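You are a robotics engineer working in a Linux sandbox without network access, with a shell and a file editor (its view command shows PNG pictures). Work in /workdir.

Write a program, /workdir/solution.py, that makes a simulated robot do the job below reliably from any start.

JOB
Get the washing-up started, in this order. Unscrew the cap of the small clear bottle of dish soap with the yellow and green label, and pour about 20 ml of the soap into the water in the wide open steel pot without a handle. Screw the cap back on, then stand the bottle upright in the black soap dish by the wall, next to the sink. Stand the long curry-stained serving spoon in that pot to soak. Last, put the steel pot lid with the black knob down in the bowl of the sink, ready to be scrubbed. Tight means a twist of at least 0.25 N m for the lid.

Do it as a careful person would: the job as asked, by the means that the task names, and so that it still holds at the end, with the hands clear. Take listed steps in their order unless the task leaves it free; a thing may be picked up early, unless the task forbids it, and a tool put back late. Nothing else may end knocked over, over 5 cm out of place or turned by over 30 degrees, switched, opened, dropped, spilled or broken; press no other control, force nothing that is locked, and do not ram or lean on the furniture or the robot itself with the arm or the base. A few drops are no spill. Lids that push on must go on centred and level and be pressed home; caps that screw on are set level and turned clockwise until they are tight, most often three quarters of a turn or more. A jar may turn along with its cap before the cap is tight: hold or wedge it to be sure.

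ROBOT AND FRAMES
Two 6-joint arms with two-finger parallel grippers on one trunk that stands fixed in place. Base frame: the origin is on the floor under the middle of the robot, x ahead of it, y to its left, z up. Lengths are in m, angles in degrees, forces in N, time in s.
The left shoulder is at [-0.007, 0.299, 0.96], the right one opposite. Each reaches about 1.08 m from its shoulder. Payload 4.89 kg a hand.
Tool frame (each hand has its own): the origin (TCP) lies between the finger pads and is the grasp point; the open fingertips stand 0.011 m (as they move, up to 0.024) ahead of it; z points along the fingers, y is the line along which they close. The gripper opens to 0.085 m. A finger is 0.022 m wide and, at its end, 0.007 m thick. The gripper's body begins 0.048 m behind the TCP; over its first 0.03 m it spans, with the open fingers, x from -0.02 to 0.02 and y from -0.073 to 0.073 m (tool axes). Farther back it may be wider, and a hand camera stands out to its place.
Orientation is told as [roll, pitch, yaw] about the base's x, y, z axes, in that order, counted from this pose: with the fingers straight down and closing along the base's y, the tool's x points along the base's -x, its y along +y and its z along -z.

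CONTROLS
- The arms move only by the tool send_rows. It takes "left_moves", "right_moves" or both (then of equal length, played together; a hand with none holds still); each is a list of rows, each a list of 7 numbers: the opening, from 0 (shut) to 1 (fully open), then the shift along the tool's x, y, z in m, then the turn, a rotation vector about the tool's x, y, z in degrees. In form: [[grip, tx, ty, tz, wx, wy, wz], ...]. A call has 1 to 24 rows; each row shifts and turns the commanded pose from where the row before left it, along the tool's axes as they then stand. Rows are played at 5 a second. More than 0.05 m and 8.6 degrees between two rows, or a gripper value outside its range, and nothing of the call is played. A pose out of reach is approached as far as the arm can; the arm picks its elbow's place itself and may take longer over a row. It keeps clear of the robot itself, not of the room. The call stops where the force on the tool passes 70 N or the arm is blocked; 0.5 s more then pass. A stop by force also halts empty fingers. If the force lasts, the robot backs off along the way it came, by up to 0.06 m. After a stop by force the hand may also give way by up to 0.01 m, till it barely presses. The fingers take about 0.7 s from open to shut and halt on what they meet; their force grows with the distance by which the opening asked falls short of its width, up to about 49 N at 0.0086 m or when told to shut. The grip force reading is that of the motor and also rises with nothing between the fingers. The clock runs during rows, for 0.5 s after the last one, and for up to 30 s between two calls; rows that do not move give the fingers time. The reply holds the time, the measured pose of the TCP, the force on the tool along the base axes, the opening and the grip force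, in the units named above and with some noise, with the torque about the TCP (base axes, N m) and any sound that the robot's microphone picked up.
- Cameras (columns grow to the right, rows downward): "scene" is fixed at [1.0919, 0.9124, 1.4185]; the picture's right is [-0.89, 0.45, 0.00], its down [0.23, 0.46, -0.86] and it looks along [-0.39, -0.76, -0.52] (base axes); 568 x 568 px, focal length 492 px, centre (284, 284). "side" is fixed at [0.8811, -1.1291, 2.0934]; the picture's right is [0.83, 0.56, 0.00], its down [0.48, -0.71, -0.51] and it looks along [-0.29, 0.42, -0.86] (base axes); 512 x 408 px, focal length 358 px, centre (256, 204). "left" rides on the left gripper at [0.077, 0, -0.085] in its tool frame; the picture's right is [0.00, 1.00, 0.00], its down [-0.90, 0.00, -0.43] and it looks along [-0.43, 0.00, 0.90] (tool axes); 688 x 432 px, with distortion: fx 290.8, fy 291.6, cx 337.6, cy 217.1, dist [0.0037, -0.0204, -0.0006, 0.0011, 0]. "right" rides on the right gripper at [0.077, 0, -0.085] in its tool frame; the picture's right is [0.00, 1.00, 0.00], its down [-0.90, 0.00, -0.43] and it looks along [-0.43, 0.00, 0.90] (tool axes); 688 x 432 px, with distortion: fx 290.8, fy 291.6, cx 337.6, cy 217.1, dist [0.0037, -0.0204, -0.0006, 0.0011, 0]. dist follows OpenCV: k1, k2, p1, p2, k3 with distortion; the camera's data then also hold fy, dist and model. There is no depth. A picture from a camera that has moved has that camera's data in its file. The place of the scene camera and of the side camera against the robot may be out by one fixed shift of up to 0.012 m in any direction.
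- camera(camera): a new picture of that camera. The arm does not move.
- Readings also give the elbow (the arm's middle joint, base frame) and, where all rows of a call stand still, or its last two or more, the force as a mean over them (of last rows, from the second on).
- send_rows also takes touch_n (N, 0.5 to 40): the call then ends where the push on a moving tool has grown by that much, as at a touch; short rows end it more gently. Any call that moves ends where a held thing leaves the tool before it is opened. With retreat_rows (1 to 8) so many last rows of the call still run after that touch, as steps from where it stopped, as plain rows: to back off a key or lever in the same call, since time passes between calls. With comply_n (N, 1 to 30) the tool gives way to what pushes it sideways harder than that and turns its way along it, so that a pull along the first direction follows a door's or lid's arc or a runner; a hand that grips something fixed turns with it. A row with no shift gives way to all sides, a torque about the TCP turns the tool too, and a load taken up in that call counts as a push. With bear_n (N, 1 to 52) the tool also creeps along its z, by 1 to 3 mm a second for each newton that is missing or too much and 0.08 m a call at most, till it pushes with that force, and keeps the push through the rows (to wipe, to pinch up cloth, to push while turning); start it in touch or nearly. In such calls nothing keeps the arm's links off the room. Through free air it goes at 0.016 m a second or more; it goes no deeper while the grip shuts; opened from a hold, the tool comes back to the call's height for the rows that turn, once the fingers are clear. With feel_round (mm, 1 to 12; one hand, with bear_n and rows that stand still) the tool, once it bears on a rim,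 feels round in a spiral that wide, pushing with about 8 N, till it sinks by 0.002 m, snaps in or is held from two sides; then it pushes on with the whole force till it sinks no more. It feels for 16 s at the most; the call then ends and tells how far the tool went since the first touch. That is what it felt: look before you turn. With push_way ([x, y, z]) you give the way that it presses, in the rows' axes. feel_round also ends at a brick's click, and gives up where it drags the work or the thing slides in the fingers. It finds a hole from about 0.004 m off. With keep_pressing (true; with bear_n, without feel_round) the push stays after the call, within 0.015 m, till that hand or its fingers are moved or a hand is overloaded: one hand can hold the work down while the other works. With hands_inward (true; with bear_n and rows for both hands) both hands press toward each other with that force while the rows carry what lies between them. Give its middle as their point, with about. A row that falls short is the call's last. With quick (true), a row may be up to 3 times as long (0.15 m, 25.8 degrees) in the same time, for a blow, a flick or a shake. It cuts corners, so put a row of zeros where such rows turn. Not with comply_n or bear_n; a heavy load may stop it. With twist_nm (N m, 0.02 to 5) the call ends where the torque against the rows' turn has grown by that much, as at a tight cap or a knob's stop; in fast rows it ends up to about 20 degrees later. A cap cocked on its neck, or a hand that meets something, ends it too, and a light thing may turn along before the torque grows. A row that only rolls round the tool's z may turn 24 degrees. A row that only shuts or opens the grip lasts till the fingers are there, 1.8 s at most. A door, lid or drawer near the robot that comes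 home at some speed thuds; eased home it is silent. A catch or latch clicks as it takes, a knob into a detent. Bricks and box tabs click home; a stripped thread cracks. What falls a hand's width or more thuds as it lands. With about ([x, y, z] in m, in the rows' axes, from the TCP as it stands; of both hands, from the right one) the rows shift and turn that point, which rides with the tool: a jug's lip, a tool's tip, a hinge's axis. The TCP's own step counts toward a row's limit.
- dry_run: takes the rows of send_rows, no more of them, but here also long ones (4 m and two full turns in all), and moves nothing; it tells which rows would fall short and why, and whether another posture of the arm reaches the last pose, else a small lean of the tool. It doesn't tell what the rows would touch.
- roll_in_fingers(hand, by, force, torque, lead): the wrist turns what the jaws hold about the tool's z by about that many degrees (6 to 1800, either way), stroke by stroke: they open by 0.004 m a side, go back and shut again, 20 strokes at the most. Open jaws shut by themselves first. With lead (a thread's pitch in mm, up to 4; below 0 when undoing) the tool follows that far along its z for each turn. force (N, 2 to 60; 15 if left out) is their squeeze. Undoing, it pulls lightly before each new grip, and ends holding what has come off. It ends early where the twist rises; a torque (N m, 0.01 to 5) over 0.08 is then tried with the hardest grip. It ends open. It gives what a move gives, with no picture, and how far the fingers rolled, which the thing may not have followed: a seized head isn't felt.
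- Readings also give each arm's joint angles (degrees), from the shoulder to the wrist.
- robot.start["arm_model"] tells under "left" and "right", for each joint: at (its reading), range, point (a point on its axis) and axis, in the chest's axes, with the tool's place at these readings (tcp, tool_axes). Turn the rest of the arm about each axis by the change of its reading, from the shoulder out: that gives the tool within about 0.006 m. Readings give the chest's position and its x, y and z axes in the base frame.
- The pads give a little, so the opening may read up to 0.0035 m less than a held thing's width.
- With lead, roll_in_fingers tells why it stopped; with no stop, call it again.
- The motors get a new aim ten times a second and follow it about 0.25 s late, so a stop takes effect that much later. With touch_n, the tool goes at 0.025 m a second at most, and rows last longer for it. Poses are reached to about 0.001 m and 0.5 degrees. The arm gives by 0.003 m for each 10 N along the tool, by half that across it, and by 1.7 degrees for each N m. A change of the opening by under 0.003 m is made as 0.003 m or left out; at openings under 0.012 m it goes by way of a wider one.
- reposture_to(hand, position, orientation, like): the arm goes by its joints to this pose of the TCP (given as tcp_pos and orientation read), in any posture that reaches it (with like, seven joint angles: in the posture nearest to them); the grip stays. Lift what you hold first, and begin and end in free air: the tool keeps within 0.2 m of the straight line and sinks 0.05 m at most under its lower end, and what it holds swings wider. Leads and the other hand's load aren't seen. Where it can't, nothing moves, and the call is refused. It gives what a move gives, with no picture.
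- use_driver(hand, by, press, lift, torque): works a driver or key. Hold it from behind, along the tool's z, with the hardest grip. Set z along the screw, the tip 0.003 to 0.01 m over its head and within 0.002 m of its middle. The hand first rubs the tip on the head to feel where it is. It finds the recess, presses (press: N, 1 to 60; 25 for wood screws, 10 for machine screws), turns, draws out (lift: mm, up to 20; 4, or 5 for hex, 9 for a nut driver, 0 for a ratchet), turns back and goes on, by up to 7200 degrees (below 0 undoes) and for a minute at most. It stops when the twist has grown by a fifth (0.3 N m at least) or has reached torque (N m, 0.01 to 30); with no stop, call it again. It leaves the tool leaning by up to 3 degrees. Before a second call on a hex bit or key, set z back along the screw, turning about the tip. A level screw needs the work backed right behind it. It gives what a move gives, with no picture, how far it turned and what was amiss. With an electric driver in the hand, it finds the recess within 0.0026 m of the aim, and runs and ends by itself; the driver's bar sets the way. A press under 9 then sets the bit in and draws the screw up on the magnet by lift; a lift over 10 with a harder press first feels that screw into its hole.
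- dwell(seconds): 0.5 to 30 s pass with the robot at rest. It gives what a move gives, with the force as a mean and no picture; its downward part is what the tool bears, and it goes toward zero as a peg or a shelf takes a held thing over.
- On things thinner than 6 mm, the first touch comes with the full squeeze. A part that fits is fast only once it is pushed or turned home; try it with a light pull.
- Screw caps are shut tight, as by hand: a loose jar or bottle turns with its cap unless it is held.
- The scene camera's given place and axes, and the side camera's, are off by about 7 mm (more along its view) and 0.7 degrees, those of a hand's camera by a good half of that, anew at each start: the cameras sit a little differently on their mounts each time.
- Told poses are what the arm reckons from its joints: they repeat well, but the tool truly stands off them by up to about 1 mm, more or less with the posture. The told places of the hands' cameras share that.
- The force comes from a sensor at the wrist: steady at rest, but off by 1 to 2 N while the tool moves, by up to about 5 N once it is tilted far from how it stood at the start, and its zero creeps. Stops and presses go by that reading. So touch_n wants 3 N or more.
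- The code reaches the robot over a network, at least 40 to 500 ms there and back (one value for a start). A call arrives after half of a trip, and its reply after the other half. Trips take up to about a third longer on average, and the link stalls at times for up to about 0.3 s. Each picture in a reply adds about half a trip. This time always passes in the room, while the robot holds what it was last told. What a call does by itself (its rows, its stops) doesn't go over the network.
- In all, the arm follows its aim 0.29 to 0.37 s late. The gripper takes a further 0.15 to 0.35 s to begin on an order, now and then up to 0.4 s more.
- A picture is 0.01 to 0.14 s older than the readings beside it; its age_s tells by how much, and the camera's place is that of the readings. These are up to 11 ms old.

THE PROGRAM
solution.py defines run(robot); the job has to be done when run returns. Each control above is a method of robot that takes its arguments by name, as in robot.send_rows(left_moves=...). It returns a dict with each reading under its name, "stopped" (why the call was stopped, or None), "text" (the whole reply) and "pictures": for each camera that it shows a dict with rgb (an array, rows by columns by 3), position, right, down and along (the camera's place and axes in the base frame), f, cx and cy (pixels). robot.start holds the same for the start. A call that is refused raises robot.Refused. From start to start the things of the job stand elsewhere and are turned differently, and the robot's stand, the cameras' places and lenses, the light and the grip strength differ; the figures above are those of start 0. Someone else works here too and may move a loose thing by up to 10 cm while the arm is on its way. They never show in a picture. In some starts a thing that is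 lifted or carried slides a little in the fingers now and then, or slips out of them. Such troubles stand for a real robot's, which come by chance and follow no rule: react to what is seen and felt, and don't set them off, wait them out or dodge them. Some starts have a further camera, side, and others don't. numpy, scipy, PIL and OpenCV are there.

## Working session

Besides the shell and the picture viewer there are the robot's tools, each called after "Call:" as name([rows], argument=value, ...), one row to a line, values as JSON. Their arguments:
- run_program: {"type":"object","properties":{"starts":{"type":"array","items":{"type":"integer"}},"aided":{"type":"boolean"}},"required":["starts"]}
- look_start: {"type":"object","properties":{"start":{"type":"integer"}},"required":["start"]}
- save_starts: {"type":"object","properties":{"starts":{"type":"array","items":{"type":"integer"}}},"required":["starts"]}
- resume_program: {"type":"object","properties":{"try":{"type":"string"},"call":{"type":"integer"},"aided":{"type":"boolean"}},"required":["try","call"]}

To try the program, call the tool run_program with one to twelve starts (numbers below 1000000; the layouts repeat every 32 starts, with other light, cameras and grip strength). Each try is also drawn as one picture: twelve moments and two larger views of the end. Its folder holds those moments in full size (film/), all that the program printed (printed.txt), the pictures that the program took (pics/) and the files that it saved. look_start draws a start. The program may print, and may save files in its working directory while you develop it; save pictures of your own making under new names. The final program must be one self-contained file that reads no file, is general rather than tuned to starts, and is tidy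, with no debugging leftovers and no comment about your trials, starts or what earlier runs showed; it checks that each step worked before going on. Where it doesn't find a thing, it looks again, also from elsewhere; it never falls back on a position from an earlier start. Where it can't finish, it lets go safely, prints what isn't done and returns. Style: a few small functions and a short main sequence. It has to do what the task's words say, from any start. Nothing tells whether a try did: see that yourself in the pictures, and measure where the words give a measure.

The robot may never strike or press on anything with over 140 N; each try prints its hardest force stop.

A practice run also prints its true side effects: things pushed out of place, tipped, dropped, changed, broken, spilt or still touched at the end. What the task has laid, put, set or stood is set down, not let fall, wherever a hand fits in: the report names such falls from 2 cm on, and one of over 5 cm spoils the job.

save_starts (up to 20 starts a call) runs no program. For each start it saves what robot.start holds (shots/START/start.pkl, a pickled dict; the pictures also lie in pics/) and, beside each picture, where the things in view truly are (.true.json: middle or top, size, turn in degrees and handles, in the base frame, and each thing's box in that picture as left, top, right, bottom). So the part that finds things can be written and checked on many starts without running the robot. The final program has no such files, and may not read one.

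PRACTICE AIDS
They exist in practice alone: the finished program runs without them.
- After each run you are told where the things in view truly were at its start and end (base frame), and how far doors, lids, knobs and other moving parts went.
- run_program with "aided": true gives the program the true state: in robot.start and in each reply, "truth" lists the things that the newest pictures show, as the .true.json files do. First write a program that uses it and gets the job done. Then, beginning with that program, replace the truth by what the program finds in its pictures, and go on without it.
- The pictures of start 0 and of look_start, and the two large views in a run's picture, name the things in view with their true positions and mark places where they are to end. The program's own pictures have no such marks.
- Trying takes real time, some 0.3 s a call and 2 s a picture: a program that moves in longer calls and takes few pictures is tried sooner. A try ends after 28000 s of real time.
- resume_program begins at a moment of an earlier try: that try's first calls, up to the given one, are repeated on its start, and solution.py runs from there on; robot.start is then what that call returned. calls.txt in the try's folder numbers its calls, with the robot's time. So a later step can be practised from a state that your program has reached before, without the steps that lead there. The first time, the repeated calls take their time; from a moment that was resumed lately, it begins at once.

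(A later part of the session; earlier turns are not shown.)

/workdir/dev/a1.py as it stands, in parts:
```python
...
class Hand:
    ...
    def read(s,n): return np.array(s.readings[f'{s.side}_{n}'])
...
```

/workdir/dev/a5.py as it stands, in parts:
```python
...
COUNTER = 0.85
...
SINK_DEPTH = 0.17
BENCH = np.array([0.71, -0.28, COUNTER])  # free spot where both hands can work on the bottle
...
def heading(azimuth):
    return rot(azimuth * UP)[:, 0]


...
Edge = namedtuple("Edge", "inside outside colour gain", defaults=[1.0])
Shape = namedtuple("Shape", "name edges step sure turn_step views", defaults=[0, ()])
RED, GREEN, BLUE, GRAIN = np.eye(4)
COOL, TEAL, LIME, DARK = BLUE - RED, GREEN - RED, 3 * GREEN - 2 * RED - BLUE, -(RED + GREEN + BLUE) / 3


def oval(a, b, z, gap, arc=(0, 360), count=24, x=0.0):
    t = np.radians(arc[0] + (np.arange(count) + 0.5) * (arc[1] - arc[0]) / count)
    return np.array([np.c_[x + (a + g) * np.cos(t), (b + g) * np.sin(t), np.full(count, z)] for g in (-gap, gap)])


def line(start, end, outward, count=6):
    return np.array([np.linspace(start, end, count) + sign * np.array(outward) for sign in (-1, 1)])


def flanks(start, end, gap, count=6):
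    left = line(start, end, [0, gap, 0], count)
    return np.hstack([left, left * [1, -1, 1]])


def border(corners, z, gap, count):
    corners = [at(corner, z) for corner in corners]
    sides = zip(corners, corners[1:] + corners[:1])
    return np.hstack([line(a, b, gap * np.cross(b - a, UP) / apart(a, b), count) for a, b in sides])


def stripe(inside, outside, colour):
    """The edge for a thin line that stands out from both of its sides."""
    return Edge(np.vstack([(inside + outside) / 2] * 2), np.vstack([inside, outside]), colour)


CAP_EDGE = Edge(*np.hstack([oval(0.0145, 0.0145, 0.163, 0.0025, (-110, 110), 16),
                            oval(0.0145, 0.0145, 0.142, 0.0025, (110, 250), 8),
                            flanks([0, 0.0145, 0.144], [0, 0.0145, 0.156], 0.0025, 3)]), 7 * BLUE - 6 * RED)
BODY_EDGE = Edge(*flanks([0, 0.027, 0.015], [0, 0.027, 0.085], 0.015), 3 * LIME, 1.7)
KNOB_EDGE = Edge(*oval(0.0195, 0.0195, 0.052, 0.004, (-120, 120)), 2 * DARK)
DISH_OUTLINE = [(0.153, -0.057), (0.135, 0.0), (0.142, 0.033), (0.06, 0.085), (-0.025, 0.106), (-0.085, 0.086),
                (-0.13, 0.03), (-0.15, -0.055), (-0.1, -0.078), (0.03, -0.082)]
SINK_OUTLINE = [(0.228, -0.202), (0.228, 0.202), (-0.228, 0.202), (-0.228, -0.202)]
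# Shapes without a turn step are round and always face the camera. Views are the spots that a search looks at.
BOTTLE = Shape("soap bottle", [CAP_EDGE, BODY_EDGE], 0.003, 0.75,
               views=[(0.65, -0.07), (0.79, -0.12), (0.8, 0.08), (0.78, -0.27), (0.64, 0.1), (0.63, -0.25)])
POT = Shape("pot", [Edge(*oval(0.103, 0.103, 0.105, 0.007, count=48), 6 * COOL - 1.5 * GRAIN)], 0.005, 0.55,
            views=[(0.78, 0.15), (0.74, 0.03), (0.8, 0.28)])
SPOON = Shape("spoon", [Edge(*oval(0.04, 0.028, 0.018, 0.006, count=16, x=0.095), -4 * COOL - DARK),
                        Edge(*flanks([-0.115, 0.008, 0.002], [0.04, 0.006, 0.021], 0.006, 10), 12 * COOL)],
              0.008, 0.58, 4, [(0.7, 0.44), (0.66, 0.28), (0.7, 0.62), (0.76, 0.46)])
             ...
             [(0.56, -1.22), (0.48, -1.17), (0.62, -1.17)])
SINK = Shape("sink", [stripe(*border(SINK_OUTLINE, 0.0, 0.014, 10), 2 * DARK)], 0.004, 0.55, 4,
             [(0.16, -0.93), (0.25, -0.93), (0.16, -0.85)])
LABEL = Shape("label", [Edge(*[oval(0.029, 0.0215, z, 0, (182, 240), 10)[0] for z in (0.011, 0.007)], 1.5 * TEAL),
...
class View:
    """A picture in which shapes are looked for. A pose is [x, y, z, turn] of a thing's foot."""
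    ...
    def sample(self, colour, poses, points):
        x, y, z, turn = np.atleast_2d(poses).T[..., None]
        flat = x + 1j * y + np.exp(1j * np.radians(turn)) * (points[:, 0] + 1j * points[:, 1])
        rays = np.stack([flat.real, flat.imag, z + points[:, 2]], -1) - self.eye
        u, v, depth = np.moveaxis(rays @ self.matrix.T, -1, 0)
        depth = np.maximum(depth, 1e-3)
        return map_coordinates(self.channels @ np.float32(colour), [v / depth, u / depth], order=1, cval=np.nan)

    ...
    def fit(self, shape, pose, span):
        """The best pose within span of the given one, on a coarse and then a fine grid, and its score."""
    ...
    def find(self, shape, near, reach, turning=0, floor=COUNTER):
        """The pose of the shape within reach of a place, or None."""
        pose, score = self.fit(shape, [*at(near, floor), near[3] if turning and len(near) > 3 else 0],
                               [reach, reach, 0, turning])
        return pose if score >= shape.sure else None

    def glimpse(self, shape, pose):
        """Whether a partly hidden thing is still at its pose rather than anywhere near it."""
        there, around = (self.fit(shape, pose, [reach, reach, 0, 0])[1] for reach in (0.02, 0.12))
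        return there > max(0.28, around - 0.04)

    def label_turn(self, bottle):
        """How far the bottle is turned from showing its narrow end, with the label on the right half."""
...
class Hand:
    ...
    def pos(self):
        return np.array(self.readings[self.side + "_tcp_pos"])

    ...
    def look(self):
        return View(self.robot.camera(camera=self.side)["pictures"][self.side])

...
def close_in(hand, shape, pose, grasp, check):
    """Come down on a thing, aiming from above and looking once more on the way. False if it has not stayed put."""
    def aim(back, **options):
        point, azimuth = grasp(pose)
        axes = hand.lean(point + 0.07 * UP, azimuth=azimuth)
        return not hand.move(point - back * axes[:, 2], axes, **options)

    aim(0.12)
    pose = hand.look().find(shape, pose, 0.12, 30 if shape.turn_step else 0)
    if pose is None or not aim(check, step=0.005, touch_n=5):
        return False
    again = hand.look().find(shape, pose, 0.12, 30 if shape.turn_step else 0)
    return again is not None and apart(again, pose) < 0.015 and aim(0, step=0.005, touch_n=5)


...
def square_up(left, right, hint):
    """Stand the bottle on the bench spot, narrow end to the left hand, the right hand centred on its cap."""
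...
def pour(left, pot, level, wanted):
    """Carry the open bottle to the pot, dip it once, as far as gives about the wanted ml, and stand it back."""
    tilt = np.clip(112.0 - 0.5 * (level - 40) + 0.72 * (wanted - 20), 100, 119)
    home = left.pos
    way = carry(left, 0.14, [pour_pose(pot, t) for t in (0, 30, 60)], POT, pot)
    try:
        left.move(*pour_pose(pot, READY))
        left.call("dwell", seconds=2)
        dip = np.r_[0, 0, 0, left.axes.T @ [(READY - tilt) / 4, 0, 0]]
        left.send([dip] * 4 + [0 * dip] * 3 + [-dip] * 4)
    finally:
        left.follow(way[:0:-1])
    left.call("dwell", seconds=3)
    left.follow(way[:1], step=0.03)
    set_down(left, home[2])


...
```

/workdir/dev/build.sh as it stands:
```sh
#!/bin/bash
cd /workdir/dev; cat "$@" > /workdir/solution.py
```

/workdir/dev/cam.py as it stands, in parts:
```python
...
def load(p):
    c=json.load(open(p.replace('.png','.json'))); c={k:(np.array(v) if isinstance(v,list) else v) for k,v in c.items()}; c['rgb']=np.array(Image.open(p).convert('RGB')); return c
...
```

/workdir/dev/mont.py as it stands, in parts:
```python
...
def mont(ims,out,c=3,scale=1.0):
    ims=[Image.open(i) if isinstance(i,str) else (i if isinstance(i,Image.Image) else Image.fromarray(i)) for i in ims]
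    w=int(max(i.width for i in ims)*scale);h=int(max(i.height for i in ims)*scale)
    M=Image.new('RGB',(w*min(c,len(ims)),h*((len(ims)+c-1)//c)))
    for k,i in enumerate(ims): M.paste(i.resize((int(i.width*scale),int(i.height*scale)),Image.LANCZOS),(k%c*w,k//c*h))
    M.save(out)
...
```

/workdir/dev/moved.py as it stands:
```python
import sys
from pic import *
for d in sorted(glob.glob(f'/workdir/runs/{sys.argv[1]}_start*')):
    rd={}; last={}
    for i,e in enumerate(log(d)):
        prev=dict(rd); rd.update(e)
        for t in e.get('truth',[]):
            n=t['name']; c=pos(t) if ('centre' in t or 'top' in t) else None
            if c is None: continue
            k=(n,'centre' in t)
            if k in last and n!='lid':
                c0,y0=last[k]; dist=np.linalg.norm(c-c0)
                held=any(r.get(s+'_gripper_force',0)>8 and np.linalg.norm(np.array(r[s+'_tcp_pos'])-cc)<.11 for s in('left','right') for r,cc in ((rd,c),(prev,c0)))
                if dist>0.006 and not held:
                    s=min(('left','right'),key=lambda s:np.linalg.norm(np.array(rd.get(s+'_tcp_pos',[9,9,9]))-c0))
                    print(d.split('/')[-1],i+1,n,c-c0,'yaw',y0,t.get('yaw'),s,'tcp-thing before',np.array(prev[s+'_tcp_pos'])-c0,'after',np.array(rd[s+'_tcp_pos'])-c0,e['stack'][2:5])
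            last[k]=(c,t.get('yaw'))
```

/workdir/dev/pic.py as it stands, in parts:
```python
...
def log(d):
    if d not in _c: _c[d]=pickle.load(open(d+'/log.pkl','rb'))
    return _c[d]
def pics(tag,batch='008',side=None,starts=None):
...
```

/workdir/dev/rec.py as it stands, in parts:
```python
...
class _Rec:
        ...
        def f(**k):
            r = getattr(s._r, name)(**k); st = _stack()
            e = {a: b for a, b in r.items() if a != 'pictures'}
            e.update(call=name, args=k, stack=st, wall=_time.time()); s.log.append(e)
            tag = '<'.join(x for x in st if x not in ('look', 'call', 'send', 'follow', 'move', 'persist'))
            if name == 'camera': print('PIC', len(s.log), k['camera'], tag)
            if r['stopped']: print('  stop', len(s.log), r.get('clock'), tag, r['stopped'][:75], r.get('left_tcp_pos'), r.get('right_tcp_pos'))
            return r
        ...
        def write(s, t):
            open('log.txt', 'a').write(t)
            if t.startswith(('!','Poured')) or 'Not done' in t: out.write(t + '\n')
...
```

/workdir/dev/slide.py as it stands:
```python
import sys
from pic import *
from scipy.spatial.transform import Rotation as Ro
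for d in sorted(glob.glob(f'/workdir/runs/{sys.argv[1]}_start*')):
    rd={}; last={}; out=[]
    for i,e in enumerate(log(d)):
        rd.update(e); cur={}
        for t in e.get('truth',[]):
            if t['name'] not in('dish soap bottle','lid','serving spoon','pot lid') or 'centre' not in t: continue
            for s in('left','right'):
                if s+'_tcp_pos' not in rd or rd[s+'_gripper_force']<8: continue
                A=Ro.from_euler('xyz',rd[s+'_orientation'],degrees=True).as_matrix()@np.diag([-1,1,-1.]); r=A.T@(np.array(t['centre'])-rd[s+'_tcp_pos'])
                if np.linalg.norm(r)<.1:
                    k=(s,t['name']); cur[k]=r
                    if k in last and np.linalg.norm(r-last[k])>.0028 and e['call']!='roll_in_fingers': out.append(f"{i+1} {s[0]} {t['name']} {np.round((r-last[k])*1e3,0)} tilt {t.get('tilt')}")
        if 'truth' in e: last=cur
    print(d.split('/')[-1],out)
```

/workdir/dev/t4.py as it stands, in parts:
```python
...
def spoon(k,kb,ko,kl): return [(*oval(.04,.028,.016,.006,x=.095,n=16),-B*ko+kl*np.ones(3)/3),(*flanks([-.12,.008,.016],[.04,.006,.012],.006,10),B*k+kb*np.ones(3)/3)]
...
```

```bash
cd /workdir/dev; python3 - <<'E'
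import re
s=open('a5.py').read()
old=s[s.index('CAP_EDGE = '):s.index('KNOB_EDGE = ')]
new='''CAP_EDGE = Edge(*np.hstack([oval(0.0145, 0.0145, 0.163, 0.0025, (-110, 110), 16, rise=0.002),
                            oval(0.0145, 0.0145, 0.136, 0.0025, (110, 250), 8, rise=-0.002),
                            flanks([0, 0.0145, 0.14], [0, 0.0145, 0.156], 0.0025, 3)]), 7 * BLUE - 6 * RED)
BODY_EDGE = Edge(*flanks([0, 0.027, 0.02], [0, 0.027, 0.07], 0.015), 3 * LIME, 1.5)
'''
s=s.replace(old,new)
s=s.replace('''def oval(a, b, z, gap, arc=(0, 360), count=24, x=0.0):
    t = np.radians(arc[0] + (np.arange(count) + 0.5) * (arc[1] - arc[0]) / count)
    return np.array([np.c_[x + (a + g) * np.cos(t), (b + g) * np.sin(t), np.full(count, z)] for g in (-gap, gap)])
''','''def oval(a, b, z, gap, arc=(0, 360), count=24, x=0.0, rise=0.0):
    t = np.radians(arc[0] + (np.arange(count) + 0.5) * (arc[1] - arc[0]) / count)
    return np.array([np.c_[x + (a + out * gap) * np.cos(t), (b + out * gap) * np.sin(t), np.full(count, z + out * rise)]
                     for out in (-1, 1)])
''')
s=s.replace("3 * GREEN - 2 * RED - BLUE","2 * GREEN - RED - BLUE")
s=s.replace("[CAP_EDGE, BODY_EDGE], 0.003, 0.75","[CAP_EDGE, BODY_EDGE], 0.003, 0.82")
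s=s.replace("again = hand.look().find(shape, pose, 0.12, 30 if shape.turn_step else 0)\n    return again","again = hand.look().find(shape, pose, 0.03, 30 if shape.turn_step else 0)\n    return again")
open('a5.py','w').write(s)
E
grep -n LIME a5.py
cat > sset.py <<'E'
from t8 import *
import pickle
def fit_pics(name,truth,batches=('009','010','011','012'),skip=()):
    res=[]
    for b in batches:
        P=pics('.*',b); want={}
        for p in P:
            if p['run'] not in want:
                w=set(); n=None
                for l in open(p['run']+'/log.txt'):
                    m=re.match(r'PIC (\d+)',l)
                    if m: n=int(m[1])
                    elif l.startswith('  fit %s ['%name): w.add(n)
                want[p['run']]=w
            if p['n'] in want[p['run']] and truth in p['T'] and not p['tag'].startswith(skip): res.append(slim(p,truth))
    return res
def slim(p,truth):
    q={k:p[k] for k in ('rgb','f','fy','cx','cy','dist','position','right','down','along','start','run','n','tag','side') if k in p}
    q['g']=pos(p['T'][truth]); q['t']=p['T'][truth]; q['seen']=truth in p['seen']; return q
if __name__=='__main__':
    D={}
    D['sink']=fit_pics('sink','sink')+[slim(p,'sink') for p in pics('sink','008')]
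    D['pot']=fit_pics('pot','rice pot',skip=('carry','arrive','pour','soak'))
    D['spoon']=fit_pics('spoon','serving spoon',skip=('confirm',))
    for k,v in D.items(): print(k,len(v)); pickle.dump(v,open(f'/tmp/{k}.pkl','wb'))
E
python3 sset.py
cat > v8.py <<'E'
from t8 import *
import pickle
R=pickle.load(open('/tmp/sink.pkl','rb'))
o=[]
for p in R:
    v=View(p); c,sc=v.fit(SINK,[*p['g'][:2],COUNTER,0],[.03,.03,0,0]); o.append((sc,p,c))
o.sort(key=lambda t:t[0])
print([(round(s,2),p['start']) for s,p,c in o])
def overlay(p,shape,c):
    v=View(p)
    lens = np.array([[p["f"], 0, p["cx"]], [0, p["fy"], p["cy"]], [0, 0, 1.0]])
    big=cv2.undistort(p['rgb'],lens,np.array(p['dist'],float))
    def uv(pts):
        flat=c[0]+1j*c[1]+np.exp(1j*np.radians(c[3]))*(pts[:,0]+1j*pts[:,1])
        r=(np.stack([flat.real,flat.imag,c[2]+pts[:,2]],-1)-v.eye)@v.matrix.T
        return r[:,:2]/r[:,2:]
    for e in shape.edges:
        con=np.tanh(v.sample(e.colour,c,e.inside)-v.sample(e.colour,c,e.outside))[0]
        for a,b,k in zip(uv(e.inside),uv(e.outside),con):
            cv2.line(big,tuple(a.astype(int)),tuple(b.astype(int)),(0,255,0) if k>.7 else (255,255,0) if k>.3 else (255,0,0),1)
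    return big
mont([overlay(p,SINK,c) for s,p,c in o[:4]],'/tmp/a.png',2)
E
python3 v8.py
```

```text
74:COOL, TEAL, LIME, DARK = BLUE - RED, GREEN - RED, 2 * GREEN - RED - BLUE, -(RED + GREEN + BLUE) / 3
106:BODY_EDGE = Edge(*flanks([0, 0.027, 0.02], [0, 0.027, 0.07], 0.015), 3 * LIME, 1.5)
200:        right, left = self.sample(LIME, pose, beside).reshape(2, -1).mean(1)
sink 42
pot 142
spoon 102
[(np.float32(0.51), 29), (np.float32(0.52), 4), (np.float32(0.54), 4), (np.float32(0.54), 31), (np.float32(0.57), 29), (np.float32(0.57), 7), (np.float32(0.58), 4), (np.float32(0.58), 4), (np.float32(0.58), 15), (np.float32(0.59), 19), (np.float32(0.6), 4), (np.float32(0.61), 4), (np.float32(0.65), 3), (np.float32(0.65), 20), (np.float32(0.65), 31), (np.float32(0.65), 9), (np.float32(0.66), 23), (np.float32(0.67), 14), (np.float32(0.67), 19), (np.float32(0.68), 3), (np.float32(0.68), 28), (np.float32(0.7), 27), (np.float32(0.7), 10), (np.float32(0.7), 1), (np.float32(0.7), 12), (np.float32(0.72), 5), (np.float32(0.72), 14), (np.float32(0.73), 12), (np.float32(0.73), 9), (np.float32(0.74), 26), (np.float32(0.74), 25), (np.float32(0.74), 0), (np.float32(0.75), 13), (np.float32(0.75), 17), (np.float32(0.75), 23), (np.float32(0.75), 30), (np.float32(0.75), 30), (np.float32(0.77), 17), (np.float32(0.77), 2), (np.float32(0.79), 26), (np.float32(0.8), 0), (np.float32(0.81), 5)]
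```

View /tmp/a.png

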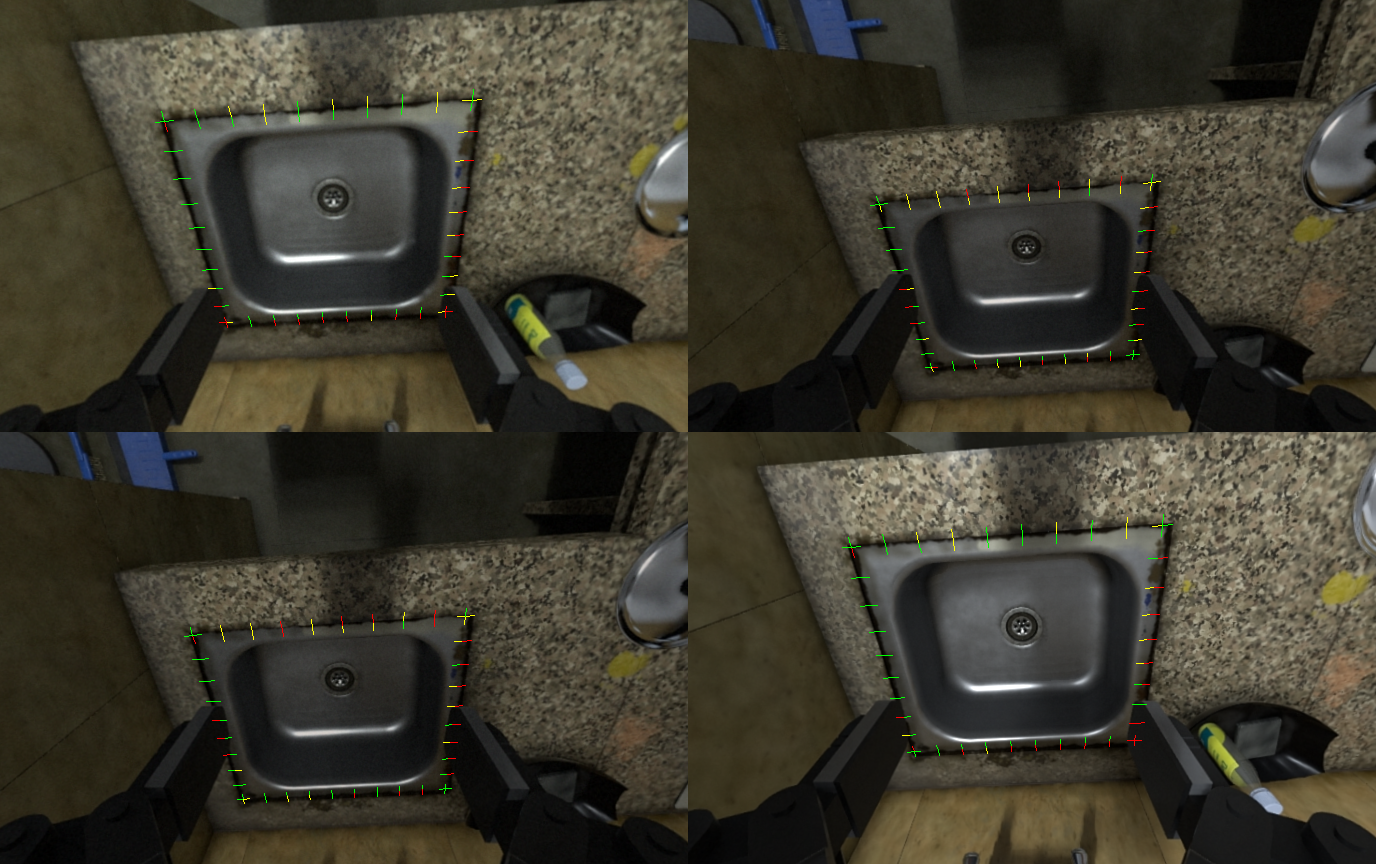

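```bash
cd /workdir/dev; cat > v9.py <<'E'
from t8 import *
import pickle,a4
def es(v,e,X):
    o=[]
    for x in np.array_split(X,1+len(X)//20000):
        c=v.sample(e.colour,x,e.inside)-v.sample(e.colour,x,e.outside)
        o.append(np.minimum(1,e.gain*np.nan_to_num(np.tanh(c)).mean(1)))
    return np.concatenate(o)
def compare(R,edges,combos,reach,st,turns=None,near=.025,clear=.05,show=6):
    res={k:[] for k in combos}
    for p in R:
        v=View(p); g=p['g']
        X=np.stack(np.meshgrid(g[0]+np.arange(-reach,reach,st),g[1]+np.arange(-reach,reach,st),[COUNTER],[0] if turns is None else turns),-1).reshape(-1,4)
        if turns is None: X[:,3]=np.degrees(np.arctan2(X[:,1]-v.eye[1],X[:,0]-v.eye[0]))
        d=np.hypot(X[:,0]-g[0],X[:,1]-g[1])
        E={k:es(v,e,X) for k,e in edges.items()}
        for k in combos:
            s=np.array([E[a] for a in k.split('+')]); s=(s.mean(0)+s.min(0))/2
            b=np.where(d<near,s,-1).argmax()
            res[k].append([s[b],s[d>clear].max(),d[b],p['start']])
    for k,r in res.items():
        r=np.array(r); print(f'{k:10s} true',np.sort(r[:,0])[:show].round(2),'med %.2f'%np.median(r[:,0]),'false',np.sort(r[:,1])[::-1][:4].round(2),'margin %.2f'%(r[:,0]-r[:,1]).min(),'err max %.0f rms %.0f'%(r[:,2].max()*1e3,np.sqrt((r[:,2]**2).mean())*1e3))
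    return res
if __name__=='__main__':
    R=pickle.load(open('/tmp/sink.pkl','rb'))
    edges={'seam':SINK.edges[0],'seam3':stripe(*border(SINK_OUTLINE,0,.014,10),3*DARK),
      'g':Edge(*border(SINK_OUTLINE,0,.035,10),-1.5*GRAIN),'c':Edge(*border(SINK_OUTLINE,0,.03,10),6*COOL),'gc':Edge(*border(SINK_OUTLINE,0,.03,10),6*COOL-1.5*GRAIN),
      'c2':Edge(*border(SINK_OUTLINE,0,.02,10),8*COOL)}
    compare(R,edges,['seam','seam3','g','c','gc','c2','seam3+gc','seam3+c','seam3+c2'],.26,.004,[0])
    P=[p for b in('010','011','012') for p in pics('(stand_off<)?square_up.*',b)]
    dif=[(p['start'],round(a4.View(p).label_turn(BENCH)),round(View(p).label_turn(BENCH))) for p in P]
    print(len(P),[d for d in dif if d[1]!=d[2]])
E
time python3 v9.py
```

```text
seam       true [0.47 0.5  0.51 0.53 0.54 0.56] med 0.67 false [0.58 0.55 0.54 0.54] margin 0.09 err max 14 rms 7
seam3      true [0.53 0.57 0.59 0.6  0.61 0.63] med 0.72 false [0.64 0.62 0.61 0.6 ] margin 0.06 err max 12 rms 7
g          true [0.13 0.26 0.29 0.3  0.31 0.32] med 0.43 false [0.65 0.64 0.64 0.64] margin -0.34 err max 24 rms 23
c          true [0.49 0.5  0.51 0.52 0.53 0.54] med 0.60 false [0.65 0.65 0.64 0.62] margin -0.16 err max 24 rms 19
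gc         true [0.44 0.5  0.52 0.52 0.56 0.56] med 0.66 false [0.75 0.72 0.71 0.7 ] margin -0.19 err max 24 rms 22
c2         true [0.49 0.49 0.5  0.52 0.53 0.54] med 0.62 false [0.62 0.62 0.62 0.6 ] margin -0.08 err max 24 rms 19
seam3+gc   true [0.33 0.34 0.34 0.36 0.38 0.38] med 0.44 false [0.46 0.45 0.45 0.45] margin -0.09 err max 24 rms 14
seam3+c    true [0.46 0.46 0.47 0.47 0.47 0.49] med 0.55 false [0.53 0.52 0.51 0.51] margin -0.07 err max 13 rms 7
seam3+c2   true [0.44 0.45 0.45 0.46 0.47 0.47] med 0.55 false [0.54 0.54 0.52 0.52] margin -0.08 err max 16 rms 9
70 []
real	0m42.329s
user	0m39.287s
sys	0m2.985s
```

```bash
cd /workdir/dev; cat > v10.py <<'E'
from v9 import *
R=pickle.load(open('/tmp/sink.pkl','rb'))
DR=Shape('d',[Edge(*oval(.045,.045,-.17,.03),1.5*GRAIN)],.004,0)
o=[]
for p in R:
    v=View(p); c,sc=v.fit(DR,[*p['g'][:2],COUNTER,0],[.06,.06,0,0]); o.append([*(c[:2]-p['g'][:2]),sc])
o=np.array(o); print(o.mean(0).round(3),o.std(0).round(3),o.min(0).round(2))
edges={'seam':SINK.edges[0],'seam3':stripe(*border(SINK_OUTLINE,0,.014,10),3*DARK),'d':DR.edges[0],'d2':Edge(*oval(.045,.045,-.17,.03),1.5*GRAIN+DARK),'d3':Edge(*oval(.04,.04,-.17,.025),1.5*GRAIN+DARK)}
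compare(R,edges,['seam','seam3+d','seam3+d2','seam3+d3'],.26,.004,[0])
E
python3 v10.py
```

```text
[0.002 0.002 0.999] [0.005 0.005 0.001] [-0.01 -0.02  1.  ]
seam       true [0.47 0.5  0.51 0.53 0.54 0.56] med 0.67 false [0.58 0.55 0.54 0.54] margin 0.09 err max 14 rms 7
seam3+d    true [0.64 0.68 0.69 0.7  0.71 0.72] med 0.79 false [0.59 0.57 0.56 0.55] margin 0.21 err max 12 rms 7
seam3+d2   true [0.64 0.68 0.69 0.7  0.71 0.72] med 0.79 false [0.6  0.59 0.57 0.55] margin 0.19 err max 12 rms 7
seam3+d3   true [0.64 0.68 0.69 0.7  0.7  0.72] med 0.78 false [0.61 0.59 0.58 0.55] margin 0.18 err max 12 rms 7
```

```bash
cd /workdir/dev; python3 - <<'E'
s=open('a5.py').read()
s=s.replace('''SINK = Shape("sink", [stripe(*border(SINK_OUTLINE, 0.0, 0.014, 10), 2 * DARK)], 0.004, 0.55, 4,
             [(0.16, -0.93), (0.25, -0.93), (0.16, -0.85)])''','''SINK = Shape("sink", [stripe(*border(SINK_OUTLINE, 0.0, 0.014, 10), 3 * DARK), DRAIN_EDGE], 0.004, 0.55, 4,
             [(0.16, -0.93), (0.25, -0.93), (0.16, -0.85)])''')
s=s.replace("DISH_OUTLINE = [","DRAIN_EDGE = Edge(*oval(0.045, 0.045, -SINK_DEPTH, 0.03), 1.5 * GRAIN)\nDISH_OUTLINE = [",1)
open('a5.py','w').write(s)
E
cat > v11.py <<'E'
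from v9 import *
from v8o import overlay
R=[p for p in pickle.load(open('/tmp/pot.pkl','rb')) if p['seen']]
o=[]
for p in R:
    v=View(p); c,sc=v.fit(POT,[*p['g'][:2],COUNTER,0],[.03,.03,0,0]); o.append((sc,p,c))
o.sort(key=lambda t:t[0])
print([(round(float(s),2),p['start'],p['tag'][:7]) for s,p,c in o[:14]])
R=[p for p in pickle.load(open('/tmp/spoon.pkl','rb')) if p['seen']]
q=[]
for p in R:
    v=View(p); c,sc=v.fit(SPOON,[*p['g'][:2],COUNTER,0],[.04,.04,0,180]); q.append((sc,p,c))
q.sort(key=lambda t:t[0])
print([(round(float(s),2),p['start'],p['n'],p['tag'][:7]) for s,p,c in q[:14]])
mont([overlay(p,POT,c) for s,p,c in o[:3]]+[overlay(p,SPOON,c) for s,p,c in q[:3]],'/tmp/a.png',3,.8)
E
sed -n '/^def overlay/,/return big/p' v8.py | sed '1i from t8 import *' > v8o.py; python3 v11.py
```

```text
[(0.6, 28, 'locate<'), (0.62, 28, 'locate<'), (0.66, 7, 'sightin'), (0.66, 7, 'sightin'), (0.66, 26, 'face<si'), (0.66, 18, 'sightin'), (0.66, 18, 'sightin'), (0.67, 7, 'sightin'), (0.67, 28, 'sightin'), (0.67, 26, 'face<si'), (0.68, 26, 'face<si'), (0.69, 25, 'sightin'), (0.69, 26, 'face<si'), (0.69, 30, 'face<si')]
[(0.0, 23, 117, 'close_i'), (0.17, 23, 123, 'face<si'), (0.24, 23, 129, 'face<si'), (0.27, 23, 125, 'face<si'), (0.31, 23, 115, 'face<si'), (0.4, 15, 113, 'close_i'), (0.53, 19, 171, 'close_i'), (0.55, 23, 127, 'face<si'), (0.55, 23, 121, 'face<si'), (0.58, 7, 109, 'sightin'), (0.62, 23, 184, 'sightin'), (0.64, 17, 186, 'face<so'), (0.65, 14, 120, 'close_i'), (0.65, 30, 134, 'face<so')]
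```

View /tmp/a.png

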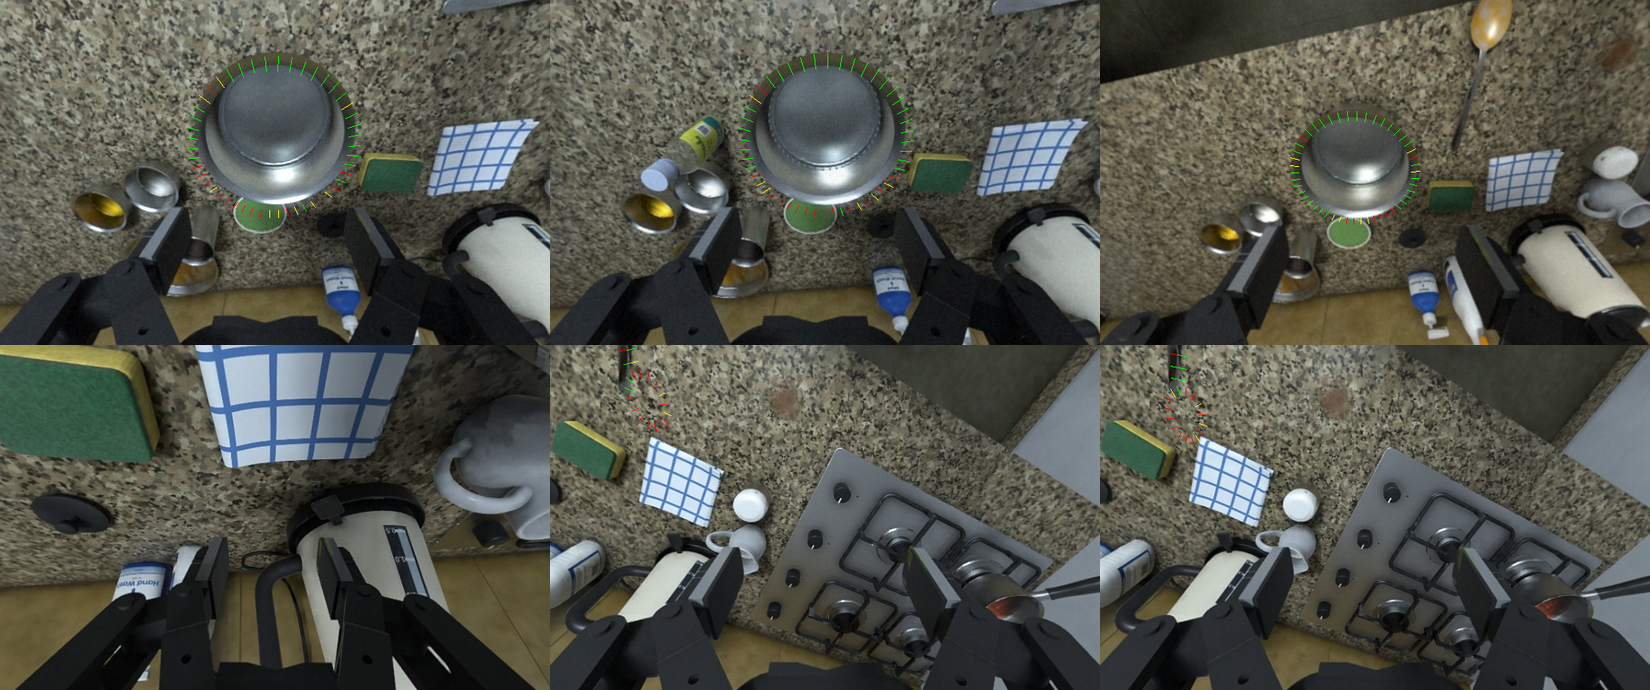

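```bash
cd /workdir/dev; cat > v12.py <<'E'
from v9 import *
R=[p for p in pickle.load(open('/tmp/pot.pkl','rb')) if p['seen']]
R=R[::2]+[p for p in R[1::2] if p['start'] in (28,7,26,18)]
col=6*COOL-1.5*GRAIN
edges={'cur':POT.edges[0]}
for r,g in ((.101,.007),(.099,.007),(.101,.009),(.103,.009),(.101,.011)): edges[f'r{r}g{g}']=Edge(*oval(r,r,.105,g,count=48),col)
edges['hi']=Edge(*oval(.101,.101,.105,.009,count=48),9*COOL-1.5*GRAIN)
edges['gr']=Edge(*oval(.101,.101,.105,.009,count=48),6*COOL-2.5*GRAIN)
compare(R,edges,list(edges),.24,.004,None)
E
time python3 v12.py
```

```text
cur        true [0.56 0.62 0.63 0.63 0.63 0.63] med 0.76 false [0.5  0.47 0.46 0.46] margin 0.21 err max 18 rms 8
r0.101g0.007 true [0.63 0.64 0.64 0.65 0.66 0.66] med 0.82 false [0.51 0.49 0.48 0.47] margin 0.17 err max 23 rms 7
r0.099g0.007 true [0.42 0.43 0.54 0.56 0.57 0.64] med 0.84 false [0.57 0.5  0.5  0.5 ] margin 0.03 err max 23 rms 8
r0.101g0.009 true [0.56 0.58 0.65 0.67 0.68 0.68] med 0.84 false [0.52 0.5  0.49 0.49] margin 0.11 err max 23 rms 9
r0.103g0.009 true [0.64 0.64 0.65 0.65 0.67 0.68] med 0.79 false [0.51 0.51 0.5  0.49] margin 0.19 err max 20 rms 8
r0.101g0.011 true [0.6  0.63 0.67 0.68 0.7  0.73] med 0.83 false [0.55 0.53 0.51 0.51] margin 0.14 err max 23 rms 10
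hi         true [0.49 0.53 0.58 0.62 0.65 0.67] med 0.88 false [0.55 0.55 0.54 0.54] margin 0.02 err max 23 rms 9
gr         true [0.64 0.71 0.72 0.72 0.72 0.72] med 0.85 false [0.53 0.52 0.52 0.51] margin 0.20 err max 23 rms 10
real	1m5.707s
user	0m58.602s
sys	0m7.147s
```

```bash
cd /workdir/dev; cat > v13.py <<'E'
from v9 import *
R=[p for p in pickle.load(open('/tmp/pot.pkl','rb')) if p['seen']]
edges={'cur':POT.edges[0],'new':Edge(*oval(.102,.102,.105,.008,count=48),6*COOL-2.5*GRAIN)}
compare(R,edges,list(edges),.24,.004,None)
P=[p for b in ('011','012') for p in pics('carry<(pour|soak).*',b)]
for k,e in edges.items():
    sh=POT._replace(edges=[e]); o=[]; f=[]
    for p in P:
        v=View(p); g=[*pos(p['T']['rice pot'])[:2],COUNTER,0]
        o.append([v.fit(sh,g,[r,r,0,0])[1] for r in (.02,.12)])
        for a in (0,90,180,270):
            h=np.add(g,[*(.06*heading(a)),0]); f.append(v.glimpse(sh,h))
    o=np.array(o); print(k,len(P),np.sort(o[:,0])[:5].round(2),(o[:,1]-o[:,0]).max().round(2),'false accept',np.mean(f))
E
time python3 v13.py
```

```text
cur        true [0.56 0.62 0.63 0.63 0.63 0.63] med 0.79 false [0.5  0.49 0.47 0.47] margin 0.21 err max 18 rms 8
new        true [0.63 0.66 0.67 0.67 0.67 0.68] med 0.89 false [0.51 0.51 0.51 0.5 ] margin 0.18 err max 23 rms 8
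cur 27 [0.   0.   0.   0.32 0.34] 0.21 false accept 0.046296296296296294
new 27 [0.   0.   0.   0.34 0.36] 0.23 false accept 0.07407407407407407
real	0m39.056s
user	0m36.487s
sys	0m2.482s
```

```bash
cd /workdir/dev; sed -i 's/Edge(\*oval(0.103, 0.103, 0.105, 0.007, count=48), 6 \* COOL - 1.5 \* GRAIN)/Edge(*oval(0.102, 0.102, 0.105, 0.008, count=48), 6 * COOL - 2.5 * GRAIN)/' a5.py; grep -n '^POT =' a5.py; for d in ../runs/012_start*; do echo -n "${d##*start}: "; grep level $d/log.txt | awk '{printf "%s ",$2}'; echo; done; python3 slide.py 012 | cut -c1-200; python3 moved.py 012 | cut -c1-200; cat ../runs/012_start31/printed.txt | tail -20
```

```text
116:POT = Shape("pot", [Edge(*oval(0.102, 0.102, 0.105, 0.008, count=48), 6 * COOL - 2.5 * GRAIN)], 0.005, 0.55,
1: 46.4 28.8 27.0 
10: 35.9 16.7 
13: 33.4 14.1 
15: 39.0 18.9 
2: 43.9 22.5 
24: 
25: 38.6 19.5 
27: 39.9 20.7 
28: 35.3 14.4 
29: 46.7 27.8 
31: 40.9 23.1 18.9 
7: 38.1 19.1 
012_start1 []
012_start10 []
012_start13 []
012_start15 ['67 l lid [25.  0. 14.] tilt 0']
012_start2 []
012_start24 []
012_start25 []
012_start27 ['66 r dish soap bottle [  1.  -2. -15.] tilt 0', '66 l lid [12.  1.  9.] tilt 0']
012_start28 []
012_start29 []
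012_start31 ['56 l dish soap bottle [ 5.  1. -3.] tilt 8']
012_start7 ['116 l serving spoon [ 3.  4. 64.] tilt 14', '155 r pot lid [ 0. -1.  5.] tilt 0', '157 r pot lid [ 0. -0.  7.] tilt 0']
012_start15 112 serving spoon [-0.067  0.057  0.   ] yaw 93.0 99.0 left tcp-thing before [-0.0064  0.0168  0.1361] after [-0.0003  0.0137  0.0443] ['follow', 'move', 'aim']
012_start31 158 pot lid [0.041 0.077 0.   ] yaw -9.0 -10.0 right tcp-thing before [-0.0035  0.0027  0.1481] after [-0.0035 -0.0004  0.0568] ['follow', 'move', 'aim']
Poured 22 ml of soap.
```

```bash
cd /workdir/dev; sed -i 's/np.clip(112.0 - 0.5/np.clip(112.6 - 0.5/' a5.py; ./build.sh a5.py rec.py; python3 -c "import ast;ast.parse(open('/workdir/solution.py').read())"
```

```text
(no output)
```

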